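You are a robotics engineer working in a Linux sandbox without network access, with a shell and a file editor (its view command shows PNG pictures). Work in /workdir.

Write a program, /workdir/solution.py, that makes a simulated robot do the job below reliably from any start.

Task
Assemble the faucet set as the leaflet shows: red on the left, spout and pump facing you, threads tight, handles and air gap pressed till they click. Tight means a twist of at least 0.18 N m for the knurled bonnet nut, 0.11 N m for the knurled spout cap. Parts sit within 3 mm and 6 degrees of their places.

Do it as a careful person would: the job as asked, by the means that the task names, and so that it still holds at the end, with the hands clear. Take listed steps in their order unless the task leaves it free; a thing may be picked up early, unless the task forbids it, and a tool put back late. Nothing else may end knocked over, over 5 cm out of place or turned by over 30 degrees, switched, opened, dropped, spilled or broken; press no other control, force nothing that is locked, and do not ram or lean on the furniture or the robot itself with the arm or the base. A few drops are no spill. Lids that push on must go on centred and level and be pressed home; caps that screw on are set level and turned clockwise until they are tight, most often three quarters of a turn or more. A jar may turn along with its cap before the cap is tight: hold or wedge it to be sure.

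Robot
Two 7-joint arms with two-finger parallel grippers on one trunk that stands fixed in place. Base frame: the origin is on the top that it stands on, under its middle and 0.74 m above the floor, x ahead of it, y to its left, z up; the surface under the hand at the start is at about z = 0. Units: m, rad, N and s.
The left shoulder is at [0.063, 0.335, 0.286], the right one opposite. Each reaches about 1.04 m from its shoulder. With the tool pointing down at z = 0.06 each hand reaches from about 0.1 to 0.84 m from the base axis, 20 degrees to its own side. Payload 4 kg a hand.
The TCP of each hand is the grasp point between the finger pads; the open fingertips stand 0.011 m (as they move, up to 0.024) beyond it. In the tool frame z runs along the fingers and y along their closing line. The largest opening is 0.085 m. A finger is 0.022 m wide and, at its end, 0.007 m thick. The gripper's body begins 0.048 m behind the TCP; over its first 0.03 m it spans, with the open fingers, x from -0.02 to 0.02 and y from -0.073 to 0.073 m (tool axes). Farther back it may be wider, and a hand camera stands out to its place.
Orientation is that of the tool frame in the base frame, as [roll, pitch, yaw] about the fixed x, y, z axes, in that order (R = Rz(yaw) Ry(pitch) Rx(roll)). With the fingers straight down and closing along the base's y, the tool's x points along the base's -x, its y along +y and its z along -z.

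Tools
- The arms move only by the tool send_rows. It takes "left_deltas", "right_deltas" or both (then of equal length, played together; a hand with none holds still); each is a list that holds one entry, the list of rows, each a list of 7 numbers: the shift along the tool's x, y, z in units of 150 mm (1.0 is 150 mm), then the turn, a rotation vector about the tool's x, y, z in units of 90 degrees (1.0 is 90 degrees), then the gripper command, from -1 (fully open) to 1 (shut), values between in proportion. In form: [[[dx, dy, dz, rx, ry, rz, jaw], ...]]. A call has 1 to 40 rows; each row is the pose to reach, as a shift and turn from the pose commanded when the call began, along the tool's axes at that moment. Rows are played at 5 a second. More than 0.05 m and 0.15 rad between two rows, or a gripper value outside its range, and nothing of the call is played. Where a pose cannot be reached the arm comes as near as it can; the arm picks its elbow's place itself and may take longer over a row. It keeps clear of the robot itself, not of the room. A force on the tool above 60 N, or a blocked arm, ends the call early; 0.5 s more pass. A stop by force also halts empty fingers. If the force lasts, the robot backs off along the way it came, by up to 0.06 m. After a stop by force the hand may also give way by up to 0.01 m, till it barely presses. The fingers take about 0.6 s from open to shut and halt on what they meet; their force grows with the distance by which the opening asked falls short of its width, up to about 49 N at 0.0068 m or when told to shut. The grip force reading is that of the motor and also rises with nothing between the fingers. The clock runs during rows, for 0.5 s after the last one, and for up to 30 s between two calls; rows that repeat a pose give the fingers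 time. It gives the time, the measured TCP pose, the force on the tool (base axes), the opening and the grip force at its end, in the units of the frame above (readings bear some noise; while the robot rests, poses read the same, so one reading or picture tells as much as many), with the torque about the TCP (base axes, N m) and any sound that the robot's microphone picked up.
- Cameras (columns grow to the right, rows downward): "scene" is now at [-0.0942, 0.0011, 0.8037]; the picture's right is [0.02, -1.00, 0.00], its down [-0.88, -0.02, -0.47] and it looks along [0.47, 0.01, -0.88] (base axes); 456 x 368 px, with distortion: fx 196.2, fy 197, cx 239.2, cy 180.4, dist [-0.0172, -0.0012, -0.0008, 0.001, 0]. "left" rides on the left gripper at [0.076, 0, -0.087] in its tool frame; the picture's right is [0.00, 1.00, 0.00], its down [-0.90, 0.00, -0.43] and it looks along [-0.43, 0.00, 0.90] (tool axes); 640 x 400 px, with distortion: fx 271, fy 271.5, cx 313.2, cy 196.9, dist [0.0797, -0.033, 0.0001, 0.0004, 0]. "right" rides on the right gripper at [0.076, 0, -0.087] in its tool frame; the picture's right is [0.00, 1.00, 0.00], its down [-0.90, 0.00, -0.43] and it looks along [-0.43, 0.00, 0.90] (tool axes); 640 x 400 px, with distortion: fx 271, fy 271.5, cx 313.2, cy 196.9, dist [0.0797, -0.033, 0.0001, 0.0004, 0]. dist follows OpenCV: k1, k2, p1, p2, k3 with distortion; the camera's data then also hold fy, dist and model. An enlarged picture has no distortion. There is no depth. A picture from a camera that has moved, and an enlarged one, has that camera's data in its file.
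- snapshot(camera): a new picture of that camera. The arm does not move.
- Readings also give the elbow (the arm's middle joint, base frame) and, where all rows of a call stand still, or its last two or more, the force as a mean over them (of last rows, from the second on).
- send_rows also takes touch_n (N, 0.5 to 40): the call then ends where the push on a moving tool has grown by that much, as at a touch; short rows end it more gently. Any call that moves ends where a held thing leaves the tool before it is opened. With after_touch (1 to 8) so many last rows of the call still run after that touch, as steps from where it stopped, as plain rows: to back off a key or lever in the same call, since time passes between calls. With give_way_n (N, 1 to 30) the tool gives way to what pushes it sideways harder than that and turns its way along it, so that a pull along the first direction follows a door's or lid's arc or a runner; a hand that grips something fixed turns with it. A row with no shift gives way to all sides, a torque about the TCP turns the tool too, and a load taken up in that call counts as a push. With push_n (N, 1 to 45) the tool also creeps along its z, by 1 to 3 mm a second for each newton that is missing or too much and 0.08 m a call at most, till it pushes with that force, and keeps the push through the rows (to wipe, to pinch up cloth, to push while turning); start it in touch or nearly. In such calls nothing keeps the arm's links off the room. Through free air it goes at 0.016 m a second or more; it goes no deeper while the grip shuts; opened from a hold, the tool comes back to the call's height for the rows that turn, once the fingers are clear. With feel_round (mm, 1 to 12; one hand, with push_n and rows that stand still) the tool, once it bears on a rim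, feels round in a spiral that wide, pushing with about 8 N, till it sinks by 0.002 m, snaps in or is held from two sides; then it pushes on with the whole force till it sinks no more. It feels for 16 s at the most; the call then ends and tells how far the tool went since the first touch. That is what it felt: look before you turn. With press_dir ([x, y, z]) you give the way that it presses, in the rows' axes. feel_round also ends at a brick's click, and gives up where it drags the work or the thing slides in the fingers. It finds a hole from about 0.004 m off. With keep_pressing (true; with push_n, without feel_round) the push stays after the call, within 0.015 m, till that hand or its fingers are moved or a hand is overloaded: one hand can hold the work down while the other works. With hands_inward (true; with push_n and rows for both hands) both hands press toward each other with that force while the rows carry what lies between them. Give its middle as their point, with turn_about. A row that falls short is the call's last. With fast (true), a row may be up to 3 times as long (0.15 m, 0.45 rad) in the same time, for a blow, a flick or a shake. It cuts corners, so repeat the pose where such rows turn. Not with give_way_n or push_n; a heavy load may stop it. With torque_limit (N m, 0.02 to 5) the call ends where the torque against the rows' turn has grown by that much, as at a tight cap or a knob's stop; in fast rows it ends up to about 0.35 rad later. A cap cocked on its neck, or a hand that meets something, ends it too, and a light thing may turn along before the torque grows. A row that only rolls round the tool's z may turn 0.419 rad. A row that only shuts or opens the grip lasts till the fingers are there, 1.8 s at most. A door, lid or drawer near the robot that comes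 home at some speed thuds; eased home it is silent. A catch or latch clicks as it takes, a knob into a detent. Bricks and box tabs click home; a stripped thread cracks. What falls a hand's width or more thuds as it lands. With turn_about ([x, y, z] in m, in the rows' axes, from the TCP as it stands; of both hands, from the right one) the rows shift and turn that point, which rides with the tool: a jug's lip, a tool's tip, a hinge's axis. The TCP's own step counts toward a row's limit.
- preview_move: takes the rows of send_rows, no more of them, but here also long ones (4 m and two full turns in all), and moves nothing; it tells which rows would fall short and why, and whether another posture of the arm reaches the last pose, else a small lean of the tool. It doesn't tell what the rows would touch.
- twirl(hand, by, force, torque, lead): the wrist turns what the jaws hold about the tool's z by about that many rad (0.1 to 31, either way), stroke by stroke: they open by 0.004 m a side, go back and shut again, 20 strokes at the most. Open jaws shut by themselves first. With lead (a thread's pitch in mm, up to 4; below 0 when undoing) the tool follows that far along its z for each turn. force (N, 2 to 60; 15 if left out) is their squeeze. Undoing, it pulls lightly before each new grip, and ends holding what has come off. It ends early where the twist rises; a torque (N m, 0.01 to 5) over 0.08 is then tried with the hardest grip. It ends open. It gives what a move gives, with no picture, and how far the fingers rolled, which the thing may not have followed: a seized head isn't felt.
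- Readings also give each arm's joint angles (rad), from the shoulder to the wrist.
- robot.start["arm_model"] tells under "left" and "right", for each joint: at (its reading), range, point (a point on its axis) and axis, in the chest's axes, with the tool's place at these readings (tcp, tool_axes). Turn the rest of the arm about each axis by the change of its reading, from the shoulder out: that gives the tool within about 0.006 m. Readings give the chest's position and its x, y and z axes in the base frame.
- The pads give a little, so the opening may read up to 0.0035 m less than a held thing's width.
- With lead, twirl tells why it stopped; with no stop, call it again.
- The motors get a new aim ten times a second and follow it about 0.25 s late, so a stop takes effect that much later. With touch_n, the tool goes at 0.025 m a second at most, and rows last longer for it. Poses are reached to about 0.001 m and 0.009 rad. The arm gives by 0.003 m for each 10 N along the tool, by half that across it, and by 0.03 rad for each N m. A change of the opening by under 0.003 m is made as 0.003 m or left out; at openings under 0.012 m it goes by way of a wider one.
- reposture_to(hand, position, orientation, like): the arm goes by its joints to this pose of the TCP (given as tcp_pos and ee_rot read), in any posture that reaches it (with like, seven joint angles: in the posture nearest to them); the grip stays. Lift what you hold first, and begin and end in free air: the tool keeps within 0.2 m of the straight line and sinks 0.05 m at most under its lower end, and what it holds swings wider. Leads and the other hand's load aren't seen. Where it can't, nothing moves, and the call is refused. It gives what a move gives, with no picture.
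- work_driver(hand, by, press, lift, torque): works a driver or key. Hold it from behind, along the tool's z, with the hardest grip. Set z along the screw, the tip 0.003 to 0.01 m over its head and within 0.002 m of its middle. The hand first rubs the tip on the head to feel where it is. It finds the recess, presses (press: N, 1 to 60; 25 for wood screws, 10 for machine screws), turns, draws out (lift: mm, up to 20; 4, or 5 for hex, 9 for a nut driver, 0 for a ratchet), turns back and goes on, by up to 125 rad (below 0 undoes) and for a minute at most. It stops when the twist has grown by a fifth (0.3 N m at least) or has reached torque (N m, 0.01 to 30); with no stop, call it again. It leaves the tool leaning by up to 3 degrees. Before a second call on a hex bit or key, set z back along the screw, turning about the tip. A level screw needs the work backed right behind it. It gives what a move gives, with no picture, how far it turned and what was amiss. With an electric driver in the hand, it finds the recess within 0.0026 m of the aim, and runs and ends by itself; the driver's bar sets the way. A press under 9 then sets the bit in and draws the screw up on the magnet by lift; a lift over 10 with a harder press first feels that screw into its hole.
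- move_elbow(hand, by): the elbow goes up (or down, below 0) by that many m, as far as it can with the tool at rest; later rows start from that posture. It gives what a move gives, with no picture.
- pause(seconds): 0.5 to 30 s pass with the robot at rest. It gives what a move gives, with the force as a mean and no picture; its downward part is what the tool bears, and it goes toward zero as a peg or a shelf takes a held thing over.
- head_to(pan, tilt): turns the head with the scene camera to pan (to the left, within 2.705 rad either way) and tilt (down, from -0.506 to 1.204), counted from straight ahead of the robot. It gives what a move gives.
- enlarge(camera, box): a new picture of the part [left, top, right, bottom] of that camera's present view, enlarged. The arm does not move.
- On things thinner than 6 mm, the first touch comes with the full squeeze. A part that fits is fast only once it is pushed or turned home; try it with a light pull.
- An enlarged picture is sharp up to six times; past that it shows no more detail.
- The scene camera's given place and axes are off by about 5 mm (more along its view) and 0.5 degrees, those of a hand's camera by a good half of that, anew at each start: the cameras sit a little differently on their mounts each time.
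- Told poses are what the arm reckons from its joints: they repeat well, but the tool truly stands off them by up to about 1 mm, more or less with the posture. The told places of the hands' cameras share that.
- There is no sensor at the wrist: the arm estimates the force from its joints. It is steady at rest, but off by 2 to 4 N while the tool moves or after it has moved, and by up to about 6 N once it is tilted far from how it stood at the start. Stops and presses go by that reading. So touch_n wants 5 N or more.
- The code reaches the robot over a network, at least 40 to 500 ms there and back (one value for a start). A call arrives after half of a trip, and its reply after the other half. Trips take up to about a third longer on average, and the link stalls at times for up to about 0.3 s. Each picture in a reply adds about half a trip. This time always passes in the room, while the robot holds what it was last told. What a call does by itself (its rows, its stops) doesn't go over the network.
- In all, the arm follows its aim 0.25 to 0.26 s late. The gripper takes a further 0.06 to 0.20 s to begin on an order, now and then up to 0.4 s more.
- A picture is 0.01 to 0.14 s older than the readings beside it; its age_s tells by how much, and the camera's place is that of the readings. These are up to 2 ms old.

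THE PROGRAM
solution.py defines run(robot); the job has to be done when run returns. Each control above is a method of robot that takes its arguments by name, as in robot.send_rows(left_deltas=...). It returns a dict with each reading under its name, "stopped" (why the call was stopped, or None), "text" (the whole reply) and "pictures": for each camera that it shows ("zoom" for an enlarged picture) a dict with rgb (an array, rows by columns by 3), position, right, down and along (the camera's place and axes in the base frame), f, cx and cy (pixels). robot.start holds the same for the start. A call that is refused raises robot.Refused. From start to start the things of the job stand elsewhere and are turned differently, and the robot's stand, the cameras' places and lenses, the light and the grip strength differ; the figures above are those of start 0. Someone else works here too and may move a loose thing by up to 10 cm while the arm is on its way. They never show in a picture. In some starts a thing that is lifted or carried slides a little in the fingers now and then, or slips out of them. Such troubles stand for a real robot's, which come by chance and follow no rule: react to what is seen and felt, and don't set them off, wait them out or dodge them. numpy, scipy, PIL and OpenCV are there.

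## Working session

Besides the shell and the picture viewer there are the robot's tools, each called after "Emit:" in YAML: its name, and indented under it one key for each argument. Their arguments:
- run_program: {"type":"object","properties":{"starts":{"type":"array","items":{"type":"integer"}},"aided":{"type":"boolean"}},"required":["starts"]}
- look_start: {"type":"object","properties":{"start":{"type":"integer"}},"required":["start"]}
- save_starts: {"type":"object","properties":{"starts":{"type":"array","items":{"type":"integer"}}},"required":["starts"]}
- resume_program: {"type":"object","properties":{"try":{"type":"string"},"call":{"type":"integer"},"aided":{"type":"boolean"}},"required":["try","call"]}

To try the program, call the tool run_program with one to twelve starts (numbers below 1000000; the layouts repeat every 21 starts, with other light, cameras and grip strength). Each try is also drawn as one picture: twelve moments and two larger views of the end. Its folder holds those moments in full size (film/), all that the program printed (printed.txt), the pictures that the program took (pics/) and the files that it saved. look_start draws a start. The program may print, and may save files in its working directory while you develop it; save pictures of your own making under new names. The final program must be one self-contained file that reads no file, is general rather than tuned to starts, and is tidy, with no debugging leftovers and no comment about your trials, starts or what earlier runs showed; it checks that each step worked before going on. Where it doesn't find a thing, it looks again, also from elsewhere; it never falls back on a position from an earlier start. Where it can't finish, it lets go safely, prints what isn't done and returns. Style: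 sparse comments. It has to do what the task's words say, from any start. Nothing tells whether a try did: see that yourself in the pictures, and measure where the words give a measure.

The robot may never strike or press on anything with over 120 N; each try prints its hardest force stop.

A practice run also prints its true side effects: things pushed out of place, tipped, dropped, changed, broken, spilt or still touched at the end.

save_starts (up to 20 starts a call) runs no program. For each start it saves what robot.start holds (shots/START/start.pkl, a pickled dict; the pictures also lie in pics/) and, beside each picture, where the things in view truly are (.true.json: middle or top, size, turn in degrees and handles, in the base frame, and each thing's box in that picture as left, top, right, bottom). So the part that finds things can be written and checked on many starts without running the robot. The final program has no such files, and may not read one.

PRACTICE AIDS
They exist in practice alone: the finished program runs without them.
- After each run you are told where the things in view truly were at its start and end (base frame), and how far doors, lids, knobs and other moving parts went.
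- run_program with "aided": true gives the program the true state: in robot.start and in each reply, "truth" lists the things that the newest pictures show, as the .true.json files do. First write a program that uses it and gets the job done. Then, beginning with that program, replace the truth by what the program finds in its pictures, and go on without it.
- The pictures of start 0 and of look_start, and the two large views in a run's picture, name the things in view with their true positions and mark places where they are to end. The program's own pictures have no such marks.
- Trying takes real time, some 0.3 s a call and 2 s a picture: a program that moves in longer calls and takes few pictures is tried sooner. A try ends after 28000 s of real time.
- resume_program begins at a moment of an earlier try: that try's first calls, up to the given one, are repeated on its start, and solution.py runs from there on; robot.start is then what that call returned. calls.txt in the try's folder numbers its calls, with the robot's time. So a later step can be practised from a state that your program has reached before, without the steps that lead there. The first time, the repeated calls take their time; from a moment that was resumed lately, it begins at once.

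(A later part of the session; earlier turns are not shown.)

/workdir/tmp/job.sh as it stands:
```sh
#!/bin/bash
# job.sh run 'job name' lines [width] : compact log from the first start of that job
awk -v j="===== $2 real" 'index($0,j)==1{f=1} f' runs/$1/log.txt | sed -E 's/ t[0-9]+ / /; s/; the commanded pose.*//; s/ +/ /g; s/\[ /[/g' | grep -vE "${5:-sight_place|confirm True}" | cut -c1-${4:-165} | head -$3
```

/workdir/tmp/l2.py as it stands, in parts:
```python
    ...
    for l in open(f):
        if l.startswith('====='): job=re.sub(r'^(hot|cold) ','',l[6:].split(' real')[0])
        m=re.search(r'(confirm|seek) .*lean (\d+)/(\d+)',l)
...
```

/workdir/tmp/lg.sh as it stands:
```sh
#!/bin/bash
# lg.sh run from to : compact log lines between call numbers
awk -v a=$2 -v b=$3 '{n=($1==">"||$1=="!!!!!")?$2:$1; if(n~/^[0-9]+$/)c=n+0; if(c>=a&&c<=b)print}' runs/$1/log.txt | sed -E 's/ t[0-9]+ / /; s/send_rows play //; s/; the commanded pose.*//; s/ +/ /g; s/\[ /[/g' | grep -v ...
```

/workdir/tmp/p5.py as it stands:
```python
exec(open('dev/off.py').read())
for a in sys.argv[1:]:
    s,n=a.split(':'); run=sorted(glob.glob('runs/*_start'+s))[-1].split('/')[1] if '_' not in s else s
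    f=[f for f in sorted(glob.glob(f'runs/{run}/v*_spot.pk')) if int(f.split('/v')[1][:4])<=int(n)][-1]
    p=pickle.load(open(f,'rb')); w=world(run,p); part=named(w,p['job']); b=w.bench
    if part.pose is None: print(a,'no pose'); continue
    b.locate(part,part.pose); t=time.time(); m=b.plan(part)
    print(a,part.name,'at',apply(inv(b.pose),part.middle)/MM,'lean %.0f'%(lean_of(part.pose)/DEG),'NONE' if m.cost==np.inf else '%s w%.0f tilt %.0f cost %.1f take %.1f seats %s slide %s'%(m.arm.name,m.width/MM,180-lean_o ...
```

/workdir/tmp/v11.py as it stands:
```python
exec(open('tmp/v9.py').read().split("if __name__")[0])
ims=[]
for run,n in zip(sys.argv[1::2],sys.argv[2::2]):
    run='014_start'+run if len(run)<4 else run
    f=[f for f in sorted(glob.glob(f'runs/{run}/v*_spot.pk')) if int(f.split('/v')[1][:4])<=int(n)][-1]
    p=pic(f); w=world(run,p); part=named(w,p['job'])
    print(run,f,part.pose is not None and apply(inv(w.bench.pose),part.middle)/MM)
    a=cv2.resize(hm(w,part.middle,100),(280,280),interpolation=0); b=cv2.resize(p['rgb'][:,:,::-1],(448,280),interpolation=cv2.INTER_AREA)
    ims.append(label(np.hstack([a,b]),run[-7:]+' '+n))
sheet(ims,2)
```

Emit:
run_program:
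  starts: [119,112,115,113,123,107,105,106,110,114,116,118]
  aided: true

```text
start 119: the program ran to its end; ended at 1318 s after 595 calls; force stops 0; side effects: none; picture: runs/023_start119/film.png
truly, at the start (base frame, m): hot cartridge middle [0.19, 0.592, 0.032], turned 143.0 degrees; cold cartridge middle [0.328, -0.341, 0.032], turned 170.0 degrees; deck plate middle [0.121, 0.107, 0.01], turned -98.0 degrees; swivel spout middle [0.386, -0.185, 0.056], turned -90.0 degrees; soap pump collar middle [0.497, 0.613, 0.018], turned -54.0 degrees; soap pump middle [0.463, 0.516, 0.009], turned 92.0 degrees; knurled bonnet nut middle [0.285, 0.679, 0.009], turned 72.0 degrees; hot faucet handle middle [0.43, 0.411, 0.034], turned 127.0 degrees; knurled bonnet nut middle [0.24, -0.356, 0.009], turned 135.0 degrees; cold faucet handle middle [0.43, -0.058, 0.034], turned -26.0 degrees; knurled spout cap middle [0.153, -0.103, 0.012], turned 145.0 degrees; air gap cap middle [0.152, 0.339, 0.009], turned -169.0 degrees; air gap cover middle [0.613, -0.047, 0.023], turned 3.0 degrees; leaflet middle [0.603, 0.22, 0.133], turned -92.0 degrees; pocket screw box middle [0.45, 0.76, 0.038], turned 5.0 degrees
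truly, at the end (base frame, m): hot cartridge middle [0.315, 0.3, 0.126], turned 86.0 degrees; deck plate middle [0.316, 0.201, 0.094], turned -90.0 degrees; swivel spout middle [0.233, 0.201, 0.151], turned -90.0 degrees; soap pump collar middle [0.314, 0.377, 0.084], turned -7.0 degrees; soap pump middle [0.284, 0.378, 0.082], turned -91.0 degrees; knurled bonnet nut middle [0.315, 0.1, 0.12], turned -74.0 degrees; hot faucet handle middle [0.315, 0.3, 0.139], turned -180.0 degrees; cold faucet handle middle [0.314, 0.1, 0.139], turned 90.0 degrees; knurled spout cap middle [0.315, 0.2, 0.181], turned -168.0 degrees; air gap cover middle [0.315, 0.022, 0.111], turned 64.0 degrees
real 1431 sim 1318 []

start 112: the program ran to its end; ended at 2247 s after 1038 calls; force stops 0; side effects: none; picture: runs/023_start112/film.png
truly, at the start (base frame, m): hot cartridge middle [0.184, 0.05, 0.032], turned -1.0 degrees; cold cartridge middle [0.476, -0.285, 0.032], turned 126.0 degrees; deck plate middle [0.182, -0.111, 0.01], turned -93.0 degrees; swivel spout middle [0.386, -0.435, 0.056], turned -90.0 degrees; soap pump collar middle [0.075, 0.214, 0.018], turned -45.0 degrees; soap pump middle [0.462, 0.389, 0.009], turned 158.0 degrees; knurled bonnet nut middle [0.22, 0.441, 0.009], turned 45.0 degrees; hot faucet handle middle [0.375, 0.25, 0.034], turned -123.0 degrees; knurled bonnet nut middle [0.372, -0.499, 0.009], turned 48.0 degrees; cold faucet handle middle [0.461, -0.207, 0.034], turned 37.0 degrees; knurled spout cap middle [0.422, -0.367, 0.012], turned -134.0 degrees; air gap cap middle [0.087, 0.042, 0.009], turned -144.0 degrees; air gap cover middle [0.566, -0.445, 0.023], turned -123.0 degrees; leaflet middle [0.628, -0.018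, 0.133], turned -88.0 degrees; cabinet screw box middle [0.47, -0.61, 0.038], turned -6.0 degrees; silicone tube middle [0.67, -0.63, 0.145], turned -90.0 degrees
truly, at the end (base frame, m): cold cartridge middle [0.315, -0.15, 0.126], turned -98.0 degrees; deck plate middle [0.316, -0.051, 0.094], turned 90.0 degrees; swivel spout middle [0.233, -0.049, 0.151], turned -91.0 degrees; soap pump collar middle [0.314, 0.128, 0.084], turned -11.0 degrees; soap pump middle [0.284, 0.128, 0.082], turned -92.0 degrees; hot faucet handle middle [0.315, 0.05, 0.139], turned 0.0 degrees; cold faucet handle middle [0.315, -0.15, 0.139], turned -180.0 degrees; knurled spout cap middle [0.315, -0.05, 0.181], turned 97.0 degrees; air gap cover middle [0.315, -0.228, 0.111], turned 177.0 degrees
deck plate: it cannot be put there as it sits in the fingers
pump collar: it does not go on
pump collar: it slipped out of the fingers
pump collar: there is no way to take it
real 2609 sim 2247 []

start 115: the program ran to its end; ended at 1958 s after 836 calls; force stops 0; side effects: none; picture: runs/023_start115/film.png
truly, at the start (base frame, m): hot cartridge middle [0.225, 0.331, 0.032], turned 32.0 degrees; cold cartridge middle [0.221, -0.34, 0.032], turned -45.0 degrees; deck plate middle [0.23, -0.04, 0.01], turned 51.0 degrees; swivel spout middle [0.436, -0.385, 0.056], turned -90.0 degrees; soap pump collar middle [0.355, 0.502, 0.018], turned -10.0 degrees; soap pump middle [0.479, 0.538, 0.009], turned -90.0 degrees; knurled bonnet nut middle [0.097, 0.16, 0.009], turned 136.0 degrees; hot faucet handle middle [0.587, 0.313, 0.034], turned -121.0 degrees; knurled bonnet nut middle [0.225, -0.262, 0.009], turned 122.0 degrees; cold faucet handle middle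 [0.446, -0.263, 0.034], turned -176.0 degrees; knurled spout cap middle [0.59, -0.28, 0.012], turned 60.0 degrees; air gap cap middle [0.609, 0.464, 0.009], turned -51.0 degrees; air gap cover middle [0.358, -0.522, 0.023], turned 89.0 degrees; leaflet middle [0.654, 0.006, 0.133], turned -92.0 degrees
truly, at the end (base frame, m): deck plate middle [0.366, 0.0, 0.094], turned 90.0 degrees; swivel spout middle [0.283, 0.0, 0.151], turned -90.0 degrees; soap pump collar middle [0.364, 0.179, 0.084], turned -151.0 degrees; soap pump middle [0.333, 0.179, 0.082], turned -91.0 degrees; hot faucet handle middle [0.365, 0.1, 0.139], turned 180.0 degrees; cold faucet handle middle [0.365, -0.1, 0.139], turned -180.0 degrees; knurled spout cap middle [0.365, 0.0, 0.181], turned -147.0 degrees; air gap cap middle [0.365, -0.178, 0.115], turned 129.0 degrees; air gap cover middle [0.365, -0.178, 0.111], turned 103.0 degrees
cold bonnet nut: it slipped out of the fingers
hot handle: it slipped out of the fingers
pump collar: it slipped out of the fingers
soap pump: the fingers did not get it
soap pump: the fingers did not get it
soap pump: the fingers did not get it
soap pump: the fingers did not get it
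real 2129 sim 1958 []

start 113: the program ran to its end; ended at 1500 s after 724 calls; force stops 0; side effects: none; picture: runs/023_start113/film.png
truly, at the start (base frame, m): hot cartridge middle [0.159, 0.214, 0.032], turned -177.0 degrees; cold cartridge middle [0.556, -0.067, 0.032], turned -49.0 degrees; deck plate middle [0.192, 0.403, 0.01], turned 72.0 degrees; swivel spout middle [0.436, -0.185, 0.056], turned -90.0 degrees; soap pump collar middle [0.577, 0.557, 0.018], turned 85.0 degrees; soap pump middle [0.722, 0.71, 0.009], turned -78.0 degrees; knurled bonnet nut middle [0.301, 0.719, 0.009], turned -35.0 degrees; hot faucet handle middle [0.512, 0.472, 0.034], turned -52.0 degrees; knurled bonnet nut middle [0.501, 0.156, 0.009], turned 22.0 degrees; cold faucet handle middle [0.495, -0.09, 0.034], turned -90.0 degrees; knurled spout cap middle [0.453, 0.034, 0.012], turned -157.0 degrees; air gap cap middle [0.374, 0.489, 0.009], turned 115.0 degrees; air gap cover middle [0.232, -0.016, 0.023], turned 174.0 degrees; leaflet middle [0.639, 0.2, 0.133], turned -90.0 degrees
truly, at the end (base frame, m): cold cartridge middle [0.365, 0.1, 0.126], turned 56.0 degrees; deck plate middle [0.366, 0.199, 0.094], turned 90.0 degrees; swivel spout middle [0.283, 0.201, 0.151], turned -90.0 degrees; soap pump collar middle [0.364, 0.378, 0.084], turned 163.0 degrees; soap pump middle [0.334, 0.378, 0.082], turned -88.0 degrees; knurled bonnet nut middle [0.365, 0.1, 0.12], turned 160.0 degrees; hot faucet handle middle [0.364, 0.3, 0.139], turned 90.0 degrees; knurled bonnet nut middle [0.365, 0.3, 0.12], turned 138.0 degrees; cold faucet handle middle [0.365, 0.1, 0.139], turned -180.0 degrees; knurled spout cap middle [0.365, 0.2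, 0.181], turned 163.0 degrees; air gap cap middle [0.365, 0.022, 0.115], turned -21.0 degrees; air gap cover middle [0.365, 0.022, 0.111], turned -96.0 degrees
pump collar: it slipped out of the fingers
pump collar: it slipped out of the fingers
real 1704 sim 1500 []

start 123: the program ran to its end; ended at 1432 s after 608 calls; force stops 0; side effects: none; picture: runs/023_start123/film.png
truly, at the start (base frame, m): hot cartridge middle [0.149, 0.615, 0.032], turned -132.0 degrees; cold cartridge middle [0.203, -0.134, 0.032], turned 135.0 degrees; deck plate middle [0.111, 0.028, 0.01], turned 80.0 degrees; swivel spout middle [0.386, -0.185, 0.056], turned -90.0 degrees; soap pump collar middle [0.53, 0.497, 0.018], turned 177.0 degrees; soap pump middle [0.444, 0.67, 0.009], turned -6.0 degrees; knurled bonnet nut middle [0.162, 0.453, 0.009], turned 125.0 degrees; hot faucet handle middle [0.381, 0.482, 0.034], turned -51.0 degrees; knurled bonnet nut middle [0.591, -0.167, 0.009], turned -92.0 degrees; cold faucet handle middle [0.467, -0.096, 0.034], turned -61.0 degrees; knurled spout cap middle [0.374, -0.251, 0.012], turned -177.0 degrees; air gap cap middle [0.558, 0.561, 0.009], turned 152.0 degrees; air gap cover middle [0.203, -0.038, 0.023], turned 171.0 degrees; leaflet middle [0.558, 0.188, 0.133], turned -105.0 degrees
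truly, at the end (base frame, m): hot cartridge middle [0.316, 0.3, 0.126], turned 137.0 degrees; deck plate middle [0.316, 0.199, 0.094], turned 90.0 degrees; swivel spout middle [0.233, 0.201, 0.151], turned -91.0 degrees; soap pump collar middle [0.314, 0.377, 0.084], turned -154.0 degrees; soap pump middle [0.284, 0.377, 0.082], turned -91.0 degrees; knurled bonnet nut middle [0.315, 0.3, 0.12], turned 109.0 degrees; hot faucet handle middle [0.316, 0.3, 0.139], turned -90.0 degrees; cold faucet handle middle [0.315, 0.1, 0.139], turned 0.0 degrees; knurled spout cap middle [0.315, 0.2, 0.181], turned 97.0 degrees; air gap cap middle [0.315, 0.022, 0.115], turned -13.0 degrees; air gap cover middle [0.315, 0.022, 0.111], turned 36.0 degrees
real 1587 sim 1432 []

start 107: the program ran to its end; ended at 3403 s after 1514 calls; force stops 0; side effects: none; picture: runs/023_start107/film.png
truly, at the start (base frame, m): hot cartridge middle [0.261, 0.059, 0.032], turned 86.0 degrees; cold cartridge middle [0.491, -0.577, 0.032], turned -38.0 degrees; deck plate middle [0.224, -0.105, 0.01], turned -81.0 degrees; swivel spout middle [0.436, -0.485, 0.056], turned -90.0 degrees; soap pump collar middle [0.212, 0.268, 0.018], turned -80.0 degrees; soap pump middle [0.475, 0.292, 0.009], turned 126.0 degrees; knurled bonnet nut middle [0.372, 0.47, 0.009], turned -79.0 degrees; hot faucet handle middle [0.473, 0.174, 0.034], turned 159.0 degrees; knurled bonnet nut middle [0.112, -0.216, 0.009], turned -10.0 degrees; cold faucet handle middle [0.492, -0.354, 0.034], turned -1.0 degrees; knurled spout cap middle [0.389, -0.6, 0.012], turned -74.0 degrees; air gap cap middle [0.422, 0.356, 0.009], turned 38.0 degrees; air gap cover middle [0.191, -0.335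, 0.023], turned 20.0 degrees; leaflet middle [0.673, -0.196, 0.133], turned -98.0 degrees
truly, at the end (base frame, m): deck plate middle [0.364, -0.099, 0.094], turned -90.0 degrees; swivel spout middle [0.283, -0.099, 0.151], turned -90.0 degrees; soap pump collar middle [0.366, 0.077, 0.084], turned 145.0 degrees; soap pump middle [0.336, 0.077, 0.082], turned -91.0 degrees; knurled bonnet nut middle [0.365, 0.0, 0.12], turned 73.0 degrees; hot faucet handle middle [0.365, 0.0, 0.139], turned -1.0 degrees; cold faucet handle middle [0.366, -0.2, 0.139], turned -180.0 degrees; knurled spout cap middle [0.365, -0.1, 0.181], turned -112.0 degrees; air gap cap middle [0.365, -0.278, 0.115], turned -145.0 degrees; air gap cover middle [0.365, -0.278, 0.111], turned 64.0 degrees
deck plate: it cannot be put there as it sits in the fingers
deck plate: it slipped out of the fingers
air gap cover: it slipped out of the fingers
air gap cover: it is caught under the deck
air gap cover: it is caught under the deck
air gap cover: it is caught under the deck
air gap cover: there is no way to take it
soap pump: it cannot be taken in a way that fits
soap pump: it does not sit right
real 3628 sim 3403 []

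start 105: the program ran to its end; ended at 1764 s after 723 calls; force stops 0; side effects: none; picture: runs/023_start105/film.png
truly, at the start (base frame, m): hot cartridge middle [0.541, 0.514, 0.032], turned 137.0 degrees; cold cartridge middle [0.184, -0.298, 0.032], turned -27.0 degrees; deck plate middle [0.13, -0.099, 0.01], turned -82.0 degrees; swivel spout middle [0.436, -0.335, 0.056], turned -90.0 degrees; soap pump collar middle [0.145, 0.205, 0.018], turned -131.0 degrees; soap pump middle [0.494, 0.234, 0.009], turned -170.0 degrees; knurled bonnet nut middle [0.257, 0.38, 0.009], turned -17.0 degrees; hot faucet handle middle [0.461, 0.232, 0.034], turned 53.0 degrees; knurled bonnet nut middle [0.477, -0.119, 0.009], turned -177.0 degrees; cold faucet handle middle [0.602, -0.223, 0.034], turned -175.0 degrees; knurled spout cap middle [0.629, -0.384, 0.012], turned 103.0 degrees; air gap cap middle [0.209, 0.309, 0.009], turned -9.0 degrees; air gap cover middle [0.336, -0.498, 0.023], turned 6.0 degrees; leaflet middle [0.65, 0.102, 0.133], turned -84.0 degrees
truly, at the end (base frame, m): hot cartridge middle [0.364, 0.15, 0.126], turned -14.0 degrees; deck plate middle [0.365, 0.05, 0.094], turned -90.0 degrees; swivel spout middle [0.283, 0.051, 0.151], turned -91.0 degrees; soap pump collar middle [0.366, 0.228, 0.084], turned 7.0 degrees; soap pump middle [0.336, 0.228, 0.082], turned -89.0 degrees; knurled bonnet nut middle [0.365, -0.05, 0.12], turned 58.0 degrees; hot faucet handle middle [0.364, 0.15, 0.139], turned -1.0 degrees; knurled bonnet nut middle [0.365, 0.15, 0.12], turned 47.0 degrees; cold faucet handle middle [0.365, -0.05, 0.139], turned -91.0 degrees; knurled spout cap middle [0.365, 0.05, 0.181], turned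 -137.0 degrees; air gap cover middle [0.365, -0.128, 0.111], turned -5.0 degrees
cold cartridge: it slipped out of the fingers
real 1939 sim 1764 []

start 106: the program ran to its end; ended at 1273 s after 607 calls; force stops 0; side effects: none; picture: runs/023_start106/film.png
truly, at the start (base frame, m): hot cartridge middle [0.414, 0.336, 0.032], turned -65.0 degrees; cold cartridge middle [0.268, -0.172, 0.032], turned -87.0 degrees; deck plate middle [0.157, 0.154, 0.01], turned -103.0 degrees; swivel spout middle [0.436, -0.385, 0.056], turned -90.0 degrees; soap pump collar middle [0.584, 0.285, 0.018], turned -73.0 degrees; soap pump middle [0.47, 0.385, 0.058], turned -90.0 degrees; knurled bonnet nut middle [0.239, 0.414, 0.009], turned 8.0 degrees; hot faucet handle middle [0.504, 0.2, 0.034], turned 112.0 degrees; knurled bonnet nut middle [0.196, -0.319, 0.009], turned 86.0 degrees; cold faucet handle middle [0.468, -0.067, 0.034], turned 132.0 degrees; knurled spout cap middle [0.326, -0.494, 0.012], turned 78.0 degrees; air gap cap middle [0.57, 0.409, 0.009], turned 177.0 degrees; air gap cover middle [0.405, -0.305, 0.023], turned -61.0 degrees
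truly, at the end (base frame, m): hot cartridge middle [0.365, 0.1, 0.126], turned -80.0 degrees; cold cartridge middle [0.365, -0.1, 0.126], turned -27.0 degrees; deck plate middle [0.366, 0.001, 0.094], turned 90.0 degrees; swivel spout middle [0.283, 0.001, 0.151], turned -91.0 degrees; soap pump collar middle [0.366, 0.178, 0.084], turned 17.0 degrees; soap pump middle [0.336, 0.178, 0.082], turned -90.0 degrees; knurled bonnet nut middle [0.365, 0.1, 0.12], turned 37.0 degrees; hot faucet handle middle [0.365, 0.1, 0.139], turned -180.0 degrees; cold faucet handle middle [0.365, -0.1, 0.139], turned -180.0 degrees; knurled spout cap middle [0.365, 0.0, 0.181], turned -156.0 degrees; air gap cap middle [0.365, -0.178, 0.115], turned -2.0 degrees; air gap cover middle [0.365, -0.178, 0.111], turned -61.0 degrees
real 1493 sim 1273 []

start 110: the program ran to its end; ended at 1589 s after 728 calls; force stops 0; side effects: none; picture: runs/023_start110/film.png
truly, at the start (base frame, m): hot cartridge middle [0.237, 0.459, 0.032], turned -44.0 degrees; cold cartridge middle [0.182, -0.407, 0.032], turned -2.0 degrees; deck plate middle [0.206, -0.125, 0.01], turned -68.0 degrees; swivel spout middle [0.436, -0.485, 0.056], turned -90.0 degrees; soap pump collar middle [0.242, 0.393, 0.018], turned 33.0 degrees; soap pump middle [0.502, 0.11, 0.009], turned -91.0 degrees; knurled bonnet nut middle [0.147, 0.25, 0.009], turned 42.0 degrees; hot faucet handle middle [0.407, 0.179, 0.034], turned -102.0 degrees; knurled bonnet nut middle [0.494, -0.08, 0.009], turned -52.0 degrees; cold faucet handle middle [0.49, -0.312, 0.034], turned 7.0 degrees; knurled spout cap middle [0.47, -0.578, 0.012], turned 96.0 degrees; air gap cap middle [0.247, 0.097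, 0.009], turned 167.0 degrees; air gap cover middle [0.264, -0.296, 0.023], turned -173.0 degrees; leaflet middle [0.647, -0.11, 0.133], turned -91.0 degrees
truly, at the end (base frame, m): deck plate middle [0.366, -0.1, 0.094], turned -90.0 degrees; swivel spout middle [0.283, -0.099, 0.151], turned -91.0 degrees; soap pump collar middle [0.365, 0.078, 0.084], turned 92.0 degrees; soap pump middle [0.334, 0.078, 0.082], turned -90.0 degrees; hot faucet handle middle [0.365, 0.0, 0.139], turned 90.0 degrees; knurled bonnet nut middle [0.365, 0.0, 0.12], turned -83.0 degrees; cold faucet handle middle [0.366, -0.2, 0.139], turned 90.0 degrees; knurled spout cap middle [0.365, -0.1, 0.181], turned 73.0 degrees; air gap cover middle [0.365, -0.278, 0.111], turned 82.0 degrees
real 1807 sim 1589 []

start 114: the program ran to its end; ended at 1209 s after 589 calls; force stops 0; side effects: none; picture: runs/023_start114/film.png
truly, at the start (base frame, m): hot cartridge middle [0.494, 0.261, 0.032], turned -22.0 degrees; cold cartridge middle [0.472, -0.18, 0.032], turned -178.0 degrees; deck plate middle [0.139, 0.085, 0.01], turned -65.0 degrees; swivel spout middle [0.436, -0.335, 0.056], turned -90.0 degrees; soap pump collar middle [0.401, 0.403, 0.02], turned -20.0 degrees; soap pump middle [0.512, 0.489, 0.009], turned 153.0 degrees; hot faucet handle middle [0.405, 0.317, 0.034], turned -91.0 degrees; knurled bonnet nut middle [0.238, -0.16, 0.009], turned 162.0 degrees; cold faucet handle middle [0.495, -0.25, 0.034], turned -92.0 degrees; knurled spout cap middle [0.487, -0.112, 0.012], turned -118.0 degrees; air gap cap middle [0.164, 0.395, 0.009], turned 0.0 degrees; air gap cover middle [0.23, -0.293, 0.023], turned 142.0 degrees; leaflet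 middle [0.672, 0.024, 0.133], turned -98.0 degrees
truly, at the end (base frame, m): hot cartridge middle [0.366, 0.15, 0.126], turned 9.0 degrees; cold cartridge middle [0.365, -0.05, 0.126], turned 108.0 degrees; deck plate middle [0.366, 0.05, 0.094], turned 89.0 degrees; swivel spout middle [0.283, 0.051, 0.151], turned -91.0 degrees; soap pump collar middle [0.364, 0.229, 0.084], turned 18.0 degrees; soap pump middle [0.333, 0.227, 0.082], turned -87.0 degrees; hot faucet handle middle [0.366, 0.15, 0.139], turned 90.0 degrees; knurled bonnet nut middle [0.365, 0.15, 0.12], turned -14.0 degrees; cold faucet handle middle [0.365, -0.05, 0.139], turned 90.0 degrees; knurled spout cap middle [0.365, 0.05, 0.181], turned -20.0 degrees; air gap cover middle [0.365, -0.128, 0.111], turned -174.0 degrees
real 1368 sim 1208 []

start 116: the program ran to its end; ended at 1660 s after 754 calls; force stops 0; side effects: none; picture: runs/023_start116/film.png
truly, at the start (base frame, m): hot cartridge middle [0.351, 0.457, 0.032], turned 14.0 degrees; cold cartridge middle [0.489, -0.12, 0.032], turned -169.0 degrees; deck plate middle [0.198, -0.033, 0.01], turned -84.0 degrees; swivel spout middle [0.436, -0.385, 0.056], turned -90.0 degrees; soap pump collar middle [0.218, 0.271, 0.018], turned -103.0 degrees; soap pump middle [0.51, 0.357, 0.009], turned 13.0 degrees; knurled bonnet nut middle [0.634, 0.283, 0.009], turned -31.0 degrees; hot faucet handle middle [0.502, 0.114, 0.034], turned 67.0 degrees; knurled bonnet nut middle [0.172, -0.497, 0.009], turned -112.0 degrees; cold faucet handle middle [0.41, -0.306, 0.034], turned -2.0 degrees; knurled spout cap middle [0.614, -0.346, 0.012], turned 68.0 degrees; air gap cap middle [0.148, 0.169, 0.009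], turned 36.0 degrees; air gap cover middle [0.326, -0.492, 0.023], turned -62.0 degrees
truly, at the end (base frame, m): hot cartridge middle [0.365, 0.099, 0.126], turned 51.0 degrees; cold cartridge middle [0.365, -0.1, 0.126], turned 41.0 degrees; deck plate middle [0.366, 0.001, 0.094], turned -90.0 degrees; swivel spout middle [0.283, 0.001, 0.151], turned -90.0 degrees; soap pump collar middle [0.365, 0.178, 0.084], turned 135.0 degrees; soap pump middle [0.336, 0.178, 0.082], turned -88.0 degrees; knurled bonnet nut middle [0.365, -0.1, 0.12], turned -105.0 degrees; hot faucet handle middle [0.365, 0.099, 0.139], turned 1.0 degrees; cold faucet handle middle [0.365, -0.1, 0.139], turned -90.0 degrees; knurled spout cap middle [0.365, 0.0, 0.181], turned 12.0 degrees; air gap cover middle [0.365, -0.178, 0.111], turned 13.0 degrees
spout cap: it slipped out of the fingers
spout cap: the arm did not get there
real 1941 sim 1660 []

start 118: the program ran to its end; ended at 1397 s after 666 calls; force stops 0; side effects: none; picture: runs/023_start118/film.png
truly, at the start (base frame, m): hot cartridge middle [0.434, 0.319, 0.032], turned -176.0 degrees; cold cartridge middle [0.505, -0.034, 0.032], turned 70.0 degrees; deck plate middle [0.217, 0.087, 0.01], turned -100.0 degrees; swivel spout middle [0.436, -0.385, 0.056], turned -90.0 degrees; soap pump collar middle [0.187, 0.341, 0.018], turned -111.0 degrees; soap pump middle [0.486, 0.417, 0.009], turned -154.0 degrees; knurled bonnet nut middle [0.334, 0.554, 0.009], turned -149.0 degrees; hot faucet handle middle [0.492, 0.224, 0.034], turned -96.0 degrees; knurled bonnet nut middle [0.647, -0.402, 0.009], turned -26.0 degrees; cold faucet handle middle [0.482, -0.178, 0.034], turned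 -87.0 degrees; knurled spout cap middle [0.414, -0.519, 0.012], turned 179.0 degrees; air gap cap middle [0.476, 0.09, 0.009], turned -85.0 degrees; air gap cover middle [0.157, -0.251, 0.023], turned -2.0 degrees; leaflet middle [0.674, 0.008, 0.133], turned -82.0 degrees
truly, at the end (base frame, m): hot cartridge middle [0.365, 0.1, 0.126], turned 68.0 degrees; cold cartridge middle [0.364, -0.1, 0.126], turned 85.0 degrees; deck plate middle [0.365, 0.0, 0.094], turned 90.0 degrees; swivel spout middle [0.283, 0.001, 0.151], turned -91.0 degrees; soap pump collar middle [0.364, 0.179, 0.084], turned -48.0 degrees; soap pump middle [0.334, 0.177, 0.082], turned -89.0 degrees; knurled bonnet nut middle [0.365, 0.1, 0.12], turned -71.0 degrees; hot faucet handle middle [0.365, 0.1, 0.139], turned 90.0 degrees; knurled bonnet nut middle [0.365, -0.1, 0.12], turned 119.0 degrees; cold faucet handle middle [0.364, -0.1, 0.139], turned -180.0 degrees; knurled spout cap middle [0.365, 0.0, 0.181], turned -23.0 degrees; air gap cap middle [0.365, -0.178, 0.115], turned -33.0 degrees; air gap cover middle [0.365, -0.178, 0.111], turned -138.0 degrees
air gap cap: it slipped out of the fingers
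soap pump: it slipped out of the fingers
real 1595 sim 1397 []
```

```bash
cd /workdir; for s in 112 113 115; do echo "### $s"; tmp/job.sh 023_start$s 'pump collar' 400 170 'sight_place|confirm True|preview|reposture' | awk '/===== air gap cover/{exit} {print}' | head -34; done
```

```text
### 112
===== pump collar real 1462
588 approach right w40 open 54 tilt 15 cost 0.2 0.1 seats True at [82.1 209.9 45.3] slide [0. 0. 0.]
590 reach_in miss [0.4 0.1 -0.3]
594 load w38.0 moved [0. -1.8 0.5] [-0.9 -0.2 0.5] like 0.98 1.00 0.95 w9.1 #2 / 0.97 1.00 0.95 w9.1 #0 err[3. -0.3 -1.4] lean 1/1
598 load w38.0 moved [1.7 3.2 -0.6] [-0.8 0. -0.5] like 0.77 1.00 0.97 w6.7 #4 / 0.99 0.99 0.97 w9.6 #0 err[-0.4 4.8 -1.1] lean 0/0
602 load w38.0 moved [0. 0. 0.] [0. 0. 0.] like 0.98 1.00 0.97 w9.1 #0 err[0.2 4.8 -1.5] lean 0/0
 > 604 send_rows play line stopped in row 6 (right hand): touch
 feel went [-0.1 0.1 -6.9] tip 105.9 foot 82.6 F [-0.4 2.6 1.8] [-32. -20. 26.]
 push went [0.1 0.3 -0.1] tip 105.8 foot 82.6 F [-1.2 1.4 7. ] [-45. -24. 23.]
606 load w38.0 moved [0. 0. 0.] [0. 0. 0.] like 0.98 0.99 0.96 w8.7 #0 err[0.2 5.1 -1.4] lean 0/0
633 peck False
634 load w38.0 moved [0. 0. 0.] [0. 0. 0.] like 0.98 1.00 0.95 w8.4 #0 err[0.2 4.1 -1.8] lean 1/1
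636 load w38.0 moved [0. 0. 0.] [0. 0. 0.] like 0.98 0.99 0.96 w9.3 #0 err[-0. 4.9 -1.3] lean 0/1
636 sink False tilt 15 off [-1.5 4.1 29.7] F [0.3 2.2 -1. ] TRUE [-3. 176. 115.] yaw 105.0 tilt 1 z [0.097, 0.134]
640 load w38.0 moved [0. 0. 0.] [0. 0. 0.] like 0.99 1.00 0.97 w9.6 #0 err[-0.2 5.2 -1.3] lean 0/1
644 load w38.0 moved [0. 0. 0.] [0. 0. 0.] like 0.96 1.00 0.96 w8.9 #0 err[0.2 5. -1.8] lean 0/1
648 load w38.0 moved [0. 0. 0.] [0. 0. 0.] like 0.97 1.00 0.96 w8.8 #0 err[-0. 5.1 -1.5] lean 0/1
652 load w38.0 moved [0. 0. 0.] [0. 0. 0.] like 0.97 1.00 0.96 w9.0 #0 err[-0. 5.2 -1.2] lean 0/1
 > 656 send_rows play line stopped in row 5 (right hand): touch
 feel went [0. 0.3 -3.9] tip 105.7 foot 82.4 F [-1.2 1.8 1. ] [-26. -26. 27.]
 push went [0.1 0.4 0. ] tip 105.7 foot 82.5 F [-1.8 0.2 7.9] [-37. -15. 27.]
658 load w38.0 moved [0. 0. 0.] [0. 0. 0.] like 0.98 1.00 0.96 w8.7 #0 err[-0.2 4.6 -1.5] lean 0/1
685 peck False
686 load w38.0 moved [0. 0. 0.] [0. 0. 0.] like 0.98 1.00 0.95 w8.5 #0 err[0.1 5.3 -1.5] lean 1/1
688 load w38.0 moved [0. 0. 0.] [0. 0. 0.] like 0.94 1.00 0.97 w8.8 #0 err[-0.8 5.1 -1.3] lean 0/1
688 sink False tilt 15 off [-1.1 3.1 25.7] F [-1.1 2.8 -1.4] TRUE [-2. 175. 111.] yaw 105.0 tilt 1 z [0.093, 0.13]
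!!!!! 688 pump collar it does not go on
 > 691 send_rows play line stopped in row 11 (right hand): the held thing left the tool
===== pump collar real 1714
702 seek pump collar [157.9 209.4 35.9] err[1.9 -0.6 -0.1] lean 180/180
!!!!! 789 pump collar there is no way to take it
===== pump collar real 2086
800 seek pump collar [157.9 209.5 35.9] err[1.9 -0.5 -0.1] lean 180/180
818 approach right w40 open 54 tilt 60 cost 11.6 1.1 seats False at [141.9 207.8 24. ] slide [0. 0. 0.]
### 113
===== pump collar real 1175
477 approach left w40 open 54 tilt 0 cost 0.1 0.0 seats True at [577.9 556.4 43.4] slide [0. 0. 0.]
479 reach_in miss [0.4 0.3 -0.6]
 > 482 send_rows play line stopped in row 3 (left hand): the held thing left the tool
!!!!! 482 pump collar it slipped out of the fingers
===== pump collar real 1195
489 seek pump collar [575.1 555.4 -0. ] err[0.1 -1.6 -0. ] lean 0/0
497 approach left w40 open 54 tilt 0 cost 0.1 0.0 seats True at [575.9 555.3 43.4] slide [0. 0. 0.]
499 reach_in miss [0.6 0.1 -0. ]
503 load w38.8 moved [0.2 0.3 0.3] [-0. -0.4 -0. ] like 1.00 0.96 0.98 w10.1 #0 err[0.3 -1.6 -0.8] lean 0/0
 > 506 send_rows play line heard: thud | stopped in row 17 (left hand): the held thing left the tool
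!!!!! 506 pump collar it slipped out of the fingers
===== pump collar real 1241
518 seek pump collar [417.7 510. 36. ] err[0.8 -1. 0. ] lean 180/180
532 approach left w25 open 39 tilt 30 cost 14.2 0.4 seats False at [412.7 520.9 48.4] slide [0. 0. 0.]
534 reach_in miss [0.3 -0. 0. ]
538 load w24.4 moved [0.1 1.1 0. ] [-0.1 0.7 -0.1] like 0.97 1.00 0.87 w7.4 #0 err[0.7 -0.1 -0.2] lean 180/180
544 load w24.4 moved [-0.5 -0.3 -0.4] [0.3 0.5 -0.1] like 0.98 1.00 0.86 w7.4 #1 err[0.1 0.8 -0.2] lean 90/91
 > 545 send_rows play line stopped in row 23 (left hand): touch
547 lay_down 
564 approach left w40 open 54 tilt 15 cost 8.8 3.8 seats True at [111.2 -124.3 34.3] slide [0. 0. 0.]
566 reach_in miss [-0.1 -0.6 -0.6]
570 load w40.0 moved [0.5 0.2 0.6] [-0. -0.4 0.2] like 0.95 1.00 0.99 w7.3 #0 err[-0.6 0.1 0.6] lean 90/90
574 load w40.0 moved [-0.2 0.8 -0.2] [-0.3 0. 0.1] like 0.97 0.99 0.98 w7.7 #1 err[1.5 0.5 -0.4] lean 1/0
578 load w40.0 moved [-0. 0. -0.] [0. 0. 0.] like 0.95 0.98 0.79 w6.5 #0 err[1.8 -0.3 -0.2] lean 0/0
582 load w40.0 moved [-0. 0. -0.] [0. 0. 0.] like 0.99 1.00 0.79 w6.7 #0 err[1.6 -0.6 0.3] lean 0/0
586 load w40.0 moved [-0. 0. -0.] [0. 0. 0.] like 0.96 0.98 0.78 w6.6 #0 err[1.3 -0.4 -0. ] lean 0/0
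 > 590 send_rows play line stopped in row 4 (left hand): touch
 feel went [-0.8 -0.1 -2.9] tip 92.3 foot 84.2 F [-1.6 -1.7 -1.3] [-23. -27. 15.]
 push went [0. 0.1 -0.2] tip 92.1 foot 84.1 F [-1.2 -0.6 8.1] [-38. -25. 8.]
592 load w40.0 moved [-0. 0. -0.] [0. 0. 0.] like 0.91 0.99 0.70 w6.1 #0 err[1.6 -0.4 0.1] lean 0/0
608 peck True
 > 609 send_rows play line stopped in row 4 (left hand): touch
 feel went [0. 0.3 -7.1] tip 77.9 foot 69.8 F [0. -1.6 0.6] [-23. -18. -2.]
### 115
===== pump collar real 1458
535 approach left w40 open 54 tilt 0 cost 0.1 0.1 seats True at [356.2 501.7 43.7] slide [0. 0. 0.]
537 reach_in miss [0.2 -0. -0.3]
541 load w40.0 moved [0.3 1.2 0.4] [-0.1 -0.3 -0. ] like 0.98 1.00 0.98 w10.2 #0 err[0.4 -0.5 -0.7] lean 0/0
 > 544 send_rows play line stopped in row 19 (left hand): the held thing left the tool
!!!!! 544 pump collar it slipped out of the fingers
554 inspect False like 0.34 0.87 1.00 w-0.7 #0 / 0.34 0.88 1.00 w-0.8 #0 off [-1.4 1.5 0.1] lean 0.2 yaw -124.5 TRUE [44. 486. 19.] yaw -163.0 tilt 90 z [-0.006, 0.044]
===== pump collar real 1507
566 seek pump collar [404. 502.9 19.9] err[0. -0.4 0.9] lean 90/90
574 approach left w40 open 54 tilt 33 cost 3.0 0.6 seats True at [411.1 461.3 35.6] slide [0. 0. 0.]
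576 reach_in miss [0.1 0.3 -0.2]
580 load w38.5 moved [0.5 0.4 0.3] [-0. 0.2 0.2] like 0.99 0.91 0.96 w9.6 #0 err[-0.2 -0.6 -0.4] lean 90/90
584 load w38.5 moved [-1.4 0.3 -0.3] [-0.1 0.2 0. ] like 0.99 1.00 0.95 w10.9 #1 err[0.2 1.4 -0.4] lean 0/0
588 load w38.5 moved [0. 0. -0.] [0. 0. 0.] like 0.93 1.00 0.95 w9.4 #0 err[-0.4 1. -0.7] lean 0/0
 > 590 send_rows play line stopped in row 6 (left hand): touch
 feel went [0.5 0.9 -6.7] tip 103.7 foot 83.6 F [1.6 0.4 2.7] [23. -18. -32.]
 push went [0. 0. -0.1] tip 103.6 foot 83.5 F [1.2 1.2 10.1] [21. -20. -33.]
592 load w38.5 moved [0.2 -0.5 -0.1] [0.3 -0.1 0. ] like 0.98 1.00 0.96 w10.2 #1 err[0.5 0.6 -0.2] lean 0/1
609 peck True
 > 610 send_rows play line stopped in row 8 (left hand): touch
 feel went [0.1 0. -12.3] tip 86.0 foot 66.1 F [1.1 1.1 4.1] [33. -31. -15.]
 push went [0.1 0. -0.2] tip 85.8 foot 66.0 F [1. 1.5 9.1] [32. -19. -17.]
612 load w38.5 moved [-0. 0. 0.] [0. 0. 0.] like 0.97 1.00 0.96 w10.2 #0 err[0.1 0.2 -0. ] lean 0/0
612 sink True tilt 60 off [-1.5 0.2 0. ] F [1. 1.5 9.1] TRUE [-1. 179. 84.] yaw -154.0 tilt 0 z [0.066, 0.102]
615 inspect True like 0.99 1.00 1.00 w10.8 #0 off [-0.4 1.4 -0.7] lean 0.2 yaw -45.1 TRUE [-1. 179. 84.] yaw -154.0 tilt 0 z [0.066, 0.102]
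```

```bash
cd /workdir && cat runs/01[3-9]_*/log.txt runs/023_*/log.txt | grep '^!!!!!' | sed -E 's/^!!!!! [0-9]+ //; s/^(hot|cold) //' | sort | uniq -c | sort -rn | head -30; for f in runs/01[3-9]_*/log.txt runs/023_*/log.txt; do grep -B4 'pump collar it slipped' $f | grep -E "left the tool|load w" | tail -2 | cut -c1-130 | sed "s|^|${f:5:12} |"; done; python3 tmp/v11.py 023_start112 760
```

```text
     35 spout cap there is no way to take it
     22 deck plate there is no way to take it
     19 cartridge it slipped out of the fingers
     16 bonnet nut there is no way to take it
     16 bonnet nut it slipped out of the fingers
     15 spout cap the fingers did not get it
     15 handle there is no way to take it
     13 spout cap the arm did not get there
     13 spout cap it slipped out of the fingers
     11 handle it slipped out of the fingers
     11 air gap cap the arm did not get there
     10 soap pump there is no way to take it
     10 soap pump the fingers met something on the way down
      8 spout it slipped out of the fingers
      8 soap pump the fingers did not get it
      8 pump collar it slipped out of the fingers
      8 air gap cover it does not go on
      8 air gap cap it slipped out of the fingers
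      7 deck plate it slipped out of the fingers
      7 cartridge the arm did not get there
      7 bonnet nut the arm did not get there
      7 air gap cover it slipped out of the fingers
      6 handle it did not click
      6 deck plate it cannot be put there as it sits in the fingers
      6 cartridge the cold cartridge is nowhere to be seen
      5 spout there is no way to take it
      5 handle it does not sit right
      5 cartridge there is no way to take it
      4 spout the fingers met something on the way down
      4 soap pump it does not sit right
014_start47/ 985 load w40.0 moved [-0.2 -0.8  0. ] [-0.2 -0.1  0.3]  like 0.98 1.00 0.98 #0 err[-1.5  0.9 -0.4] lean 0/1
014_start54/ 671 load w39.7 moved [-0.2 -0.3  0.1] [ 0.  -0.2  0. ]  like 0.99 1.00 0.99 #0 err[ 0.5 -0.8 -0.4] lean 0/0
023_start113 503 load w38.8 moved [0.2 0.3 0.3] [-0.  -0.4 -0. ]  like 1.00 0.96 0.98 w10.1 #0 err[ 0.3 -1.6 -0.8] lean 0/0
023_start113     > 506 send_rows play line heard: thud | stopped in row 17 (left hand): the held thing left the tool; the commanded pose is now
023_start115 541 load w40.0 moved [0.3 1.2 0.4] [-0.1 -0.3 -0. ]  like 0.98 1.00 0.98 w10.2 #0 err[ 0.4 -0.5 -0.7] lean 0/0
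023_start115     > 544 send_rows play line stopped in row 19 (left hand): the held thing left the tool; the commanded pose is now the measured 
023_start112 runs/023_start112/v0753_spot.pk [-158.77  259.52   15.  ]
```

View /workdir/tmp/a.png

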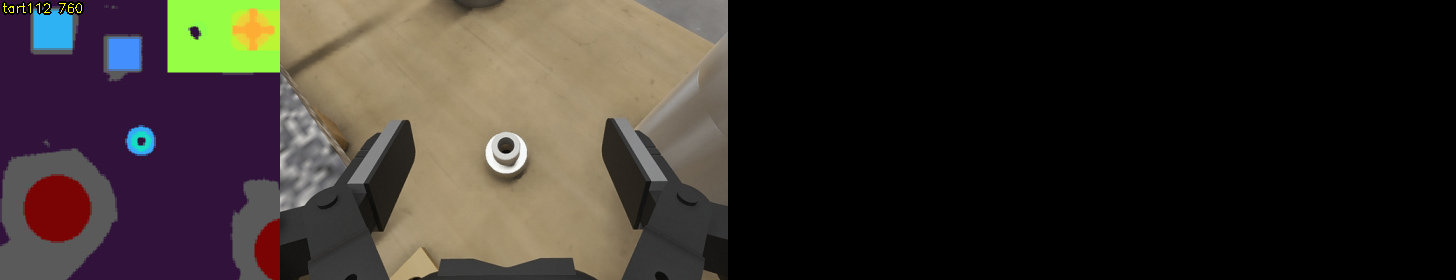

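```bash
cd /workdir && tmp/lg.sh 023_start112 702 830 XXX 200 | head -40; timeout 300 python3 tmp/p5.py 023_start112:710 023_start112:760
```

```text
702 seek pump collar [157.9 209.4 35.9] err[1.9 -0.6 -0.1] lean 180/180
706 confirm True like 0.97 1.00 1.00 w9.9 #0 / 0.97 1.00 1.00 w9.9 #0 / 0.36 0.69 1.00 w1.2 #0 err[0.4 0.2 -0.1] lean 180/180
 > 715 reposture_to jump travel it found no way there; nothing moved
716 confirm True like 0.80 0.94 1.00 w6.5 #0 / 0.79 0.94 1.00 w6.4 #0 / 0.37 0.40 0.63 w-0.0 #0 err[-4.5 0.4 -0.3] lean 180/180
720 confirm True like 0.93 0.98 1.00 w7.6 #2 / 0.68 0.70 1.00 w4.7 #0 / 0.34 0.34 1.00 w0.0 #0 err[-1.6 1.2 -2.7] lean 178/180
729 confirm True like 0.96 0.99 1.00 w10.2 #0 / 0.98 1.00 1.00 w10.4 #0 / 0.35 0.72 1.00 w0.8 #0 err[0.4 0.2 -0.1] lean 180/180
 > 738 reposture_to jump travel it found no way there; nothing moved
739 confirm True like 0.81 0.94 1.00 w6.6 #0 / 0.80 0.94 1.00 w6.7 #0 / 0.36 0.39 0.61 w-0.2 #0 err[-4.3 0.5 -0.3] lean 180/180
743 confirm True like 0.93 0.99 1.00 w7.7 #2 / 0.66 0.70 1.00 w4.5 #0 / 0.38 0.34 1.00 w0.4 #0 err[-1.9 1.4 -2.8] lean 178/180
752 confirm True like 0.97 0.99 1.00 w10.2 #0 / 0.98 0.99 1.00 w10.3 #0 / 0.37 0.69 1.00 w1.1 #0 err[0.4 0.4 -0.1] lean 180/180
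 > 761 reposture_to jump travel it found no way there; nothing moved
762 confirm True like 0.83 0.95 1.00 w7.1 #0 / 0.81 0.95 1.00 w6.7 #0 / 0.34 0.39 0.62 w-0.3 #0 err[-4.3 0.5 -0.3] lean 180/180
766 confirm True like 0.93 0.98 1.00 w7.5 #2 / 0.65 0.70 1.00 w4.3 #0 / 0.36 0.34 1.00 w0.2 #0 err[-1.8 1.2 -2.8] lean 178/180
775 confirm True like 0.97 1.00 1.00 w10.2 #0 / 0.98 1.00 1.00 w10.2 #0 / 0.38 0.71 1.00 w1.4 #0 err[0.4 0.1 -0.1] lean 180/180
 > 784 reposture_to jump travel it found no way there; nothing moved
785 confirm True like 0.83 0.95 1.00 w6.9 #0 / 0.84 0.95 1.00 w7.1 #0 / 0.37 0.40 0.62 w0.0 #0 err[-4.3 0.5 -0.3] lean 180/180
789 confirm True like 0.94 0.98 1.00 w7.6 #2 / 0.67 0.98 1.00 w4.4 #0 / 0.35 0.33 1.00 w0.0 #0 err[-1.9 1. -3. ] lean 178/180
!!!!! 789 pump collar there is no way to take it
===== pump collar real 2086
800 seek pump collar [157.9 209.5 35.9] err[1.9 -0.5 -0.1] lean 180/180
804 confirm True like 0.97 1.00 1.00 w10.0 #0 / 0.98 0.99 1.00 w10.0 #0 / 0.37 0.70 1.00 w1.3 #0 err[0.5 0.1 -0. ] lean 180/180
 > 813 reposture_to jump travel it found no way there; nothing moved
814 confirm True like 0.95 1.00 1.00 w9.0 #0 / 0.95 1.00 1.00 w9.0 #0 / 0.31 0.84 1.00 w0.3 #0 err[2.4 2.9 -0.1] lean 180/180
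818 confirm True like 0.95 0.99 1.00 w8.3 #0 / 0.94 0.99 1.00 w8.4 #0 / 0.30 0.88 1.00 w0.2 #0 err[2.1 2.1 -0. ] lean 180/180
818 approach right w40 open 54 tilt 60 cost 11.6 1.1 seats False at [141.9 207.8 24. ] slide [0. 0. 0.]
820 reach_in miss [0.2 0. -0.4]
824 load w39.6 moved [0.2 -1.5 0.3] [0.2 -0.4 -0.1] like 0.97 1.00 0.97 w8.2 #0 err[2.1 1.8 -0.3] lean 179/179
 > 829 reposture_to jump travel it found no way there; nothing moved
830 load w39.6 moved [1.9 2.5 -1.1] [-0.8 0.5 1.1] like 0.97 1.00 0.98 w7.7 #2 / 0.96 1.00 0.98 w7.6 #0 err[-0.4 2.8 -2.1] lean 90/91
023_start112:710 pump collar at [-158.76  259.26   14.98] lean 180 right w40 tilt 60 cost 9.4 take 1.1 seats False slide [0. 0. 0.] 13s None
023_start112:760 pump collar at [-158.77  259.52   15.  ] lean 180 right w40 tilt 60 cost 9.4 take 1.1 seats False slide [0. 0. 0.] 12s None
```

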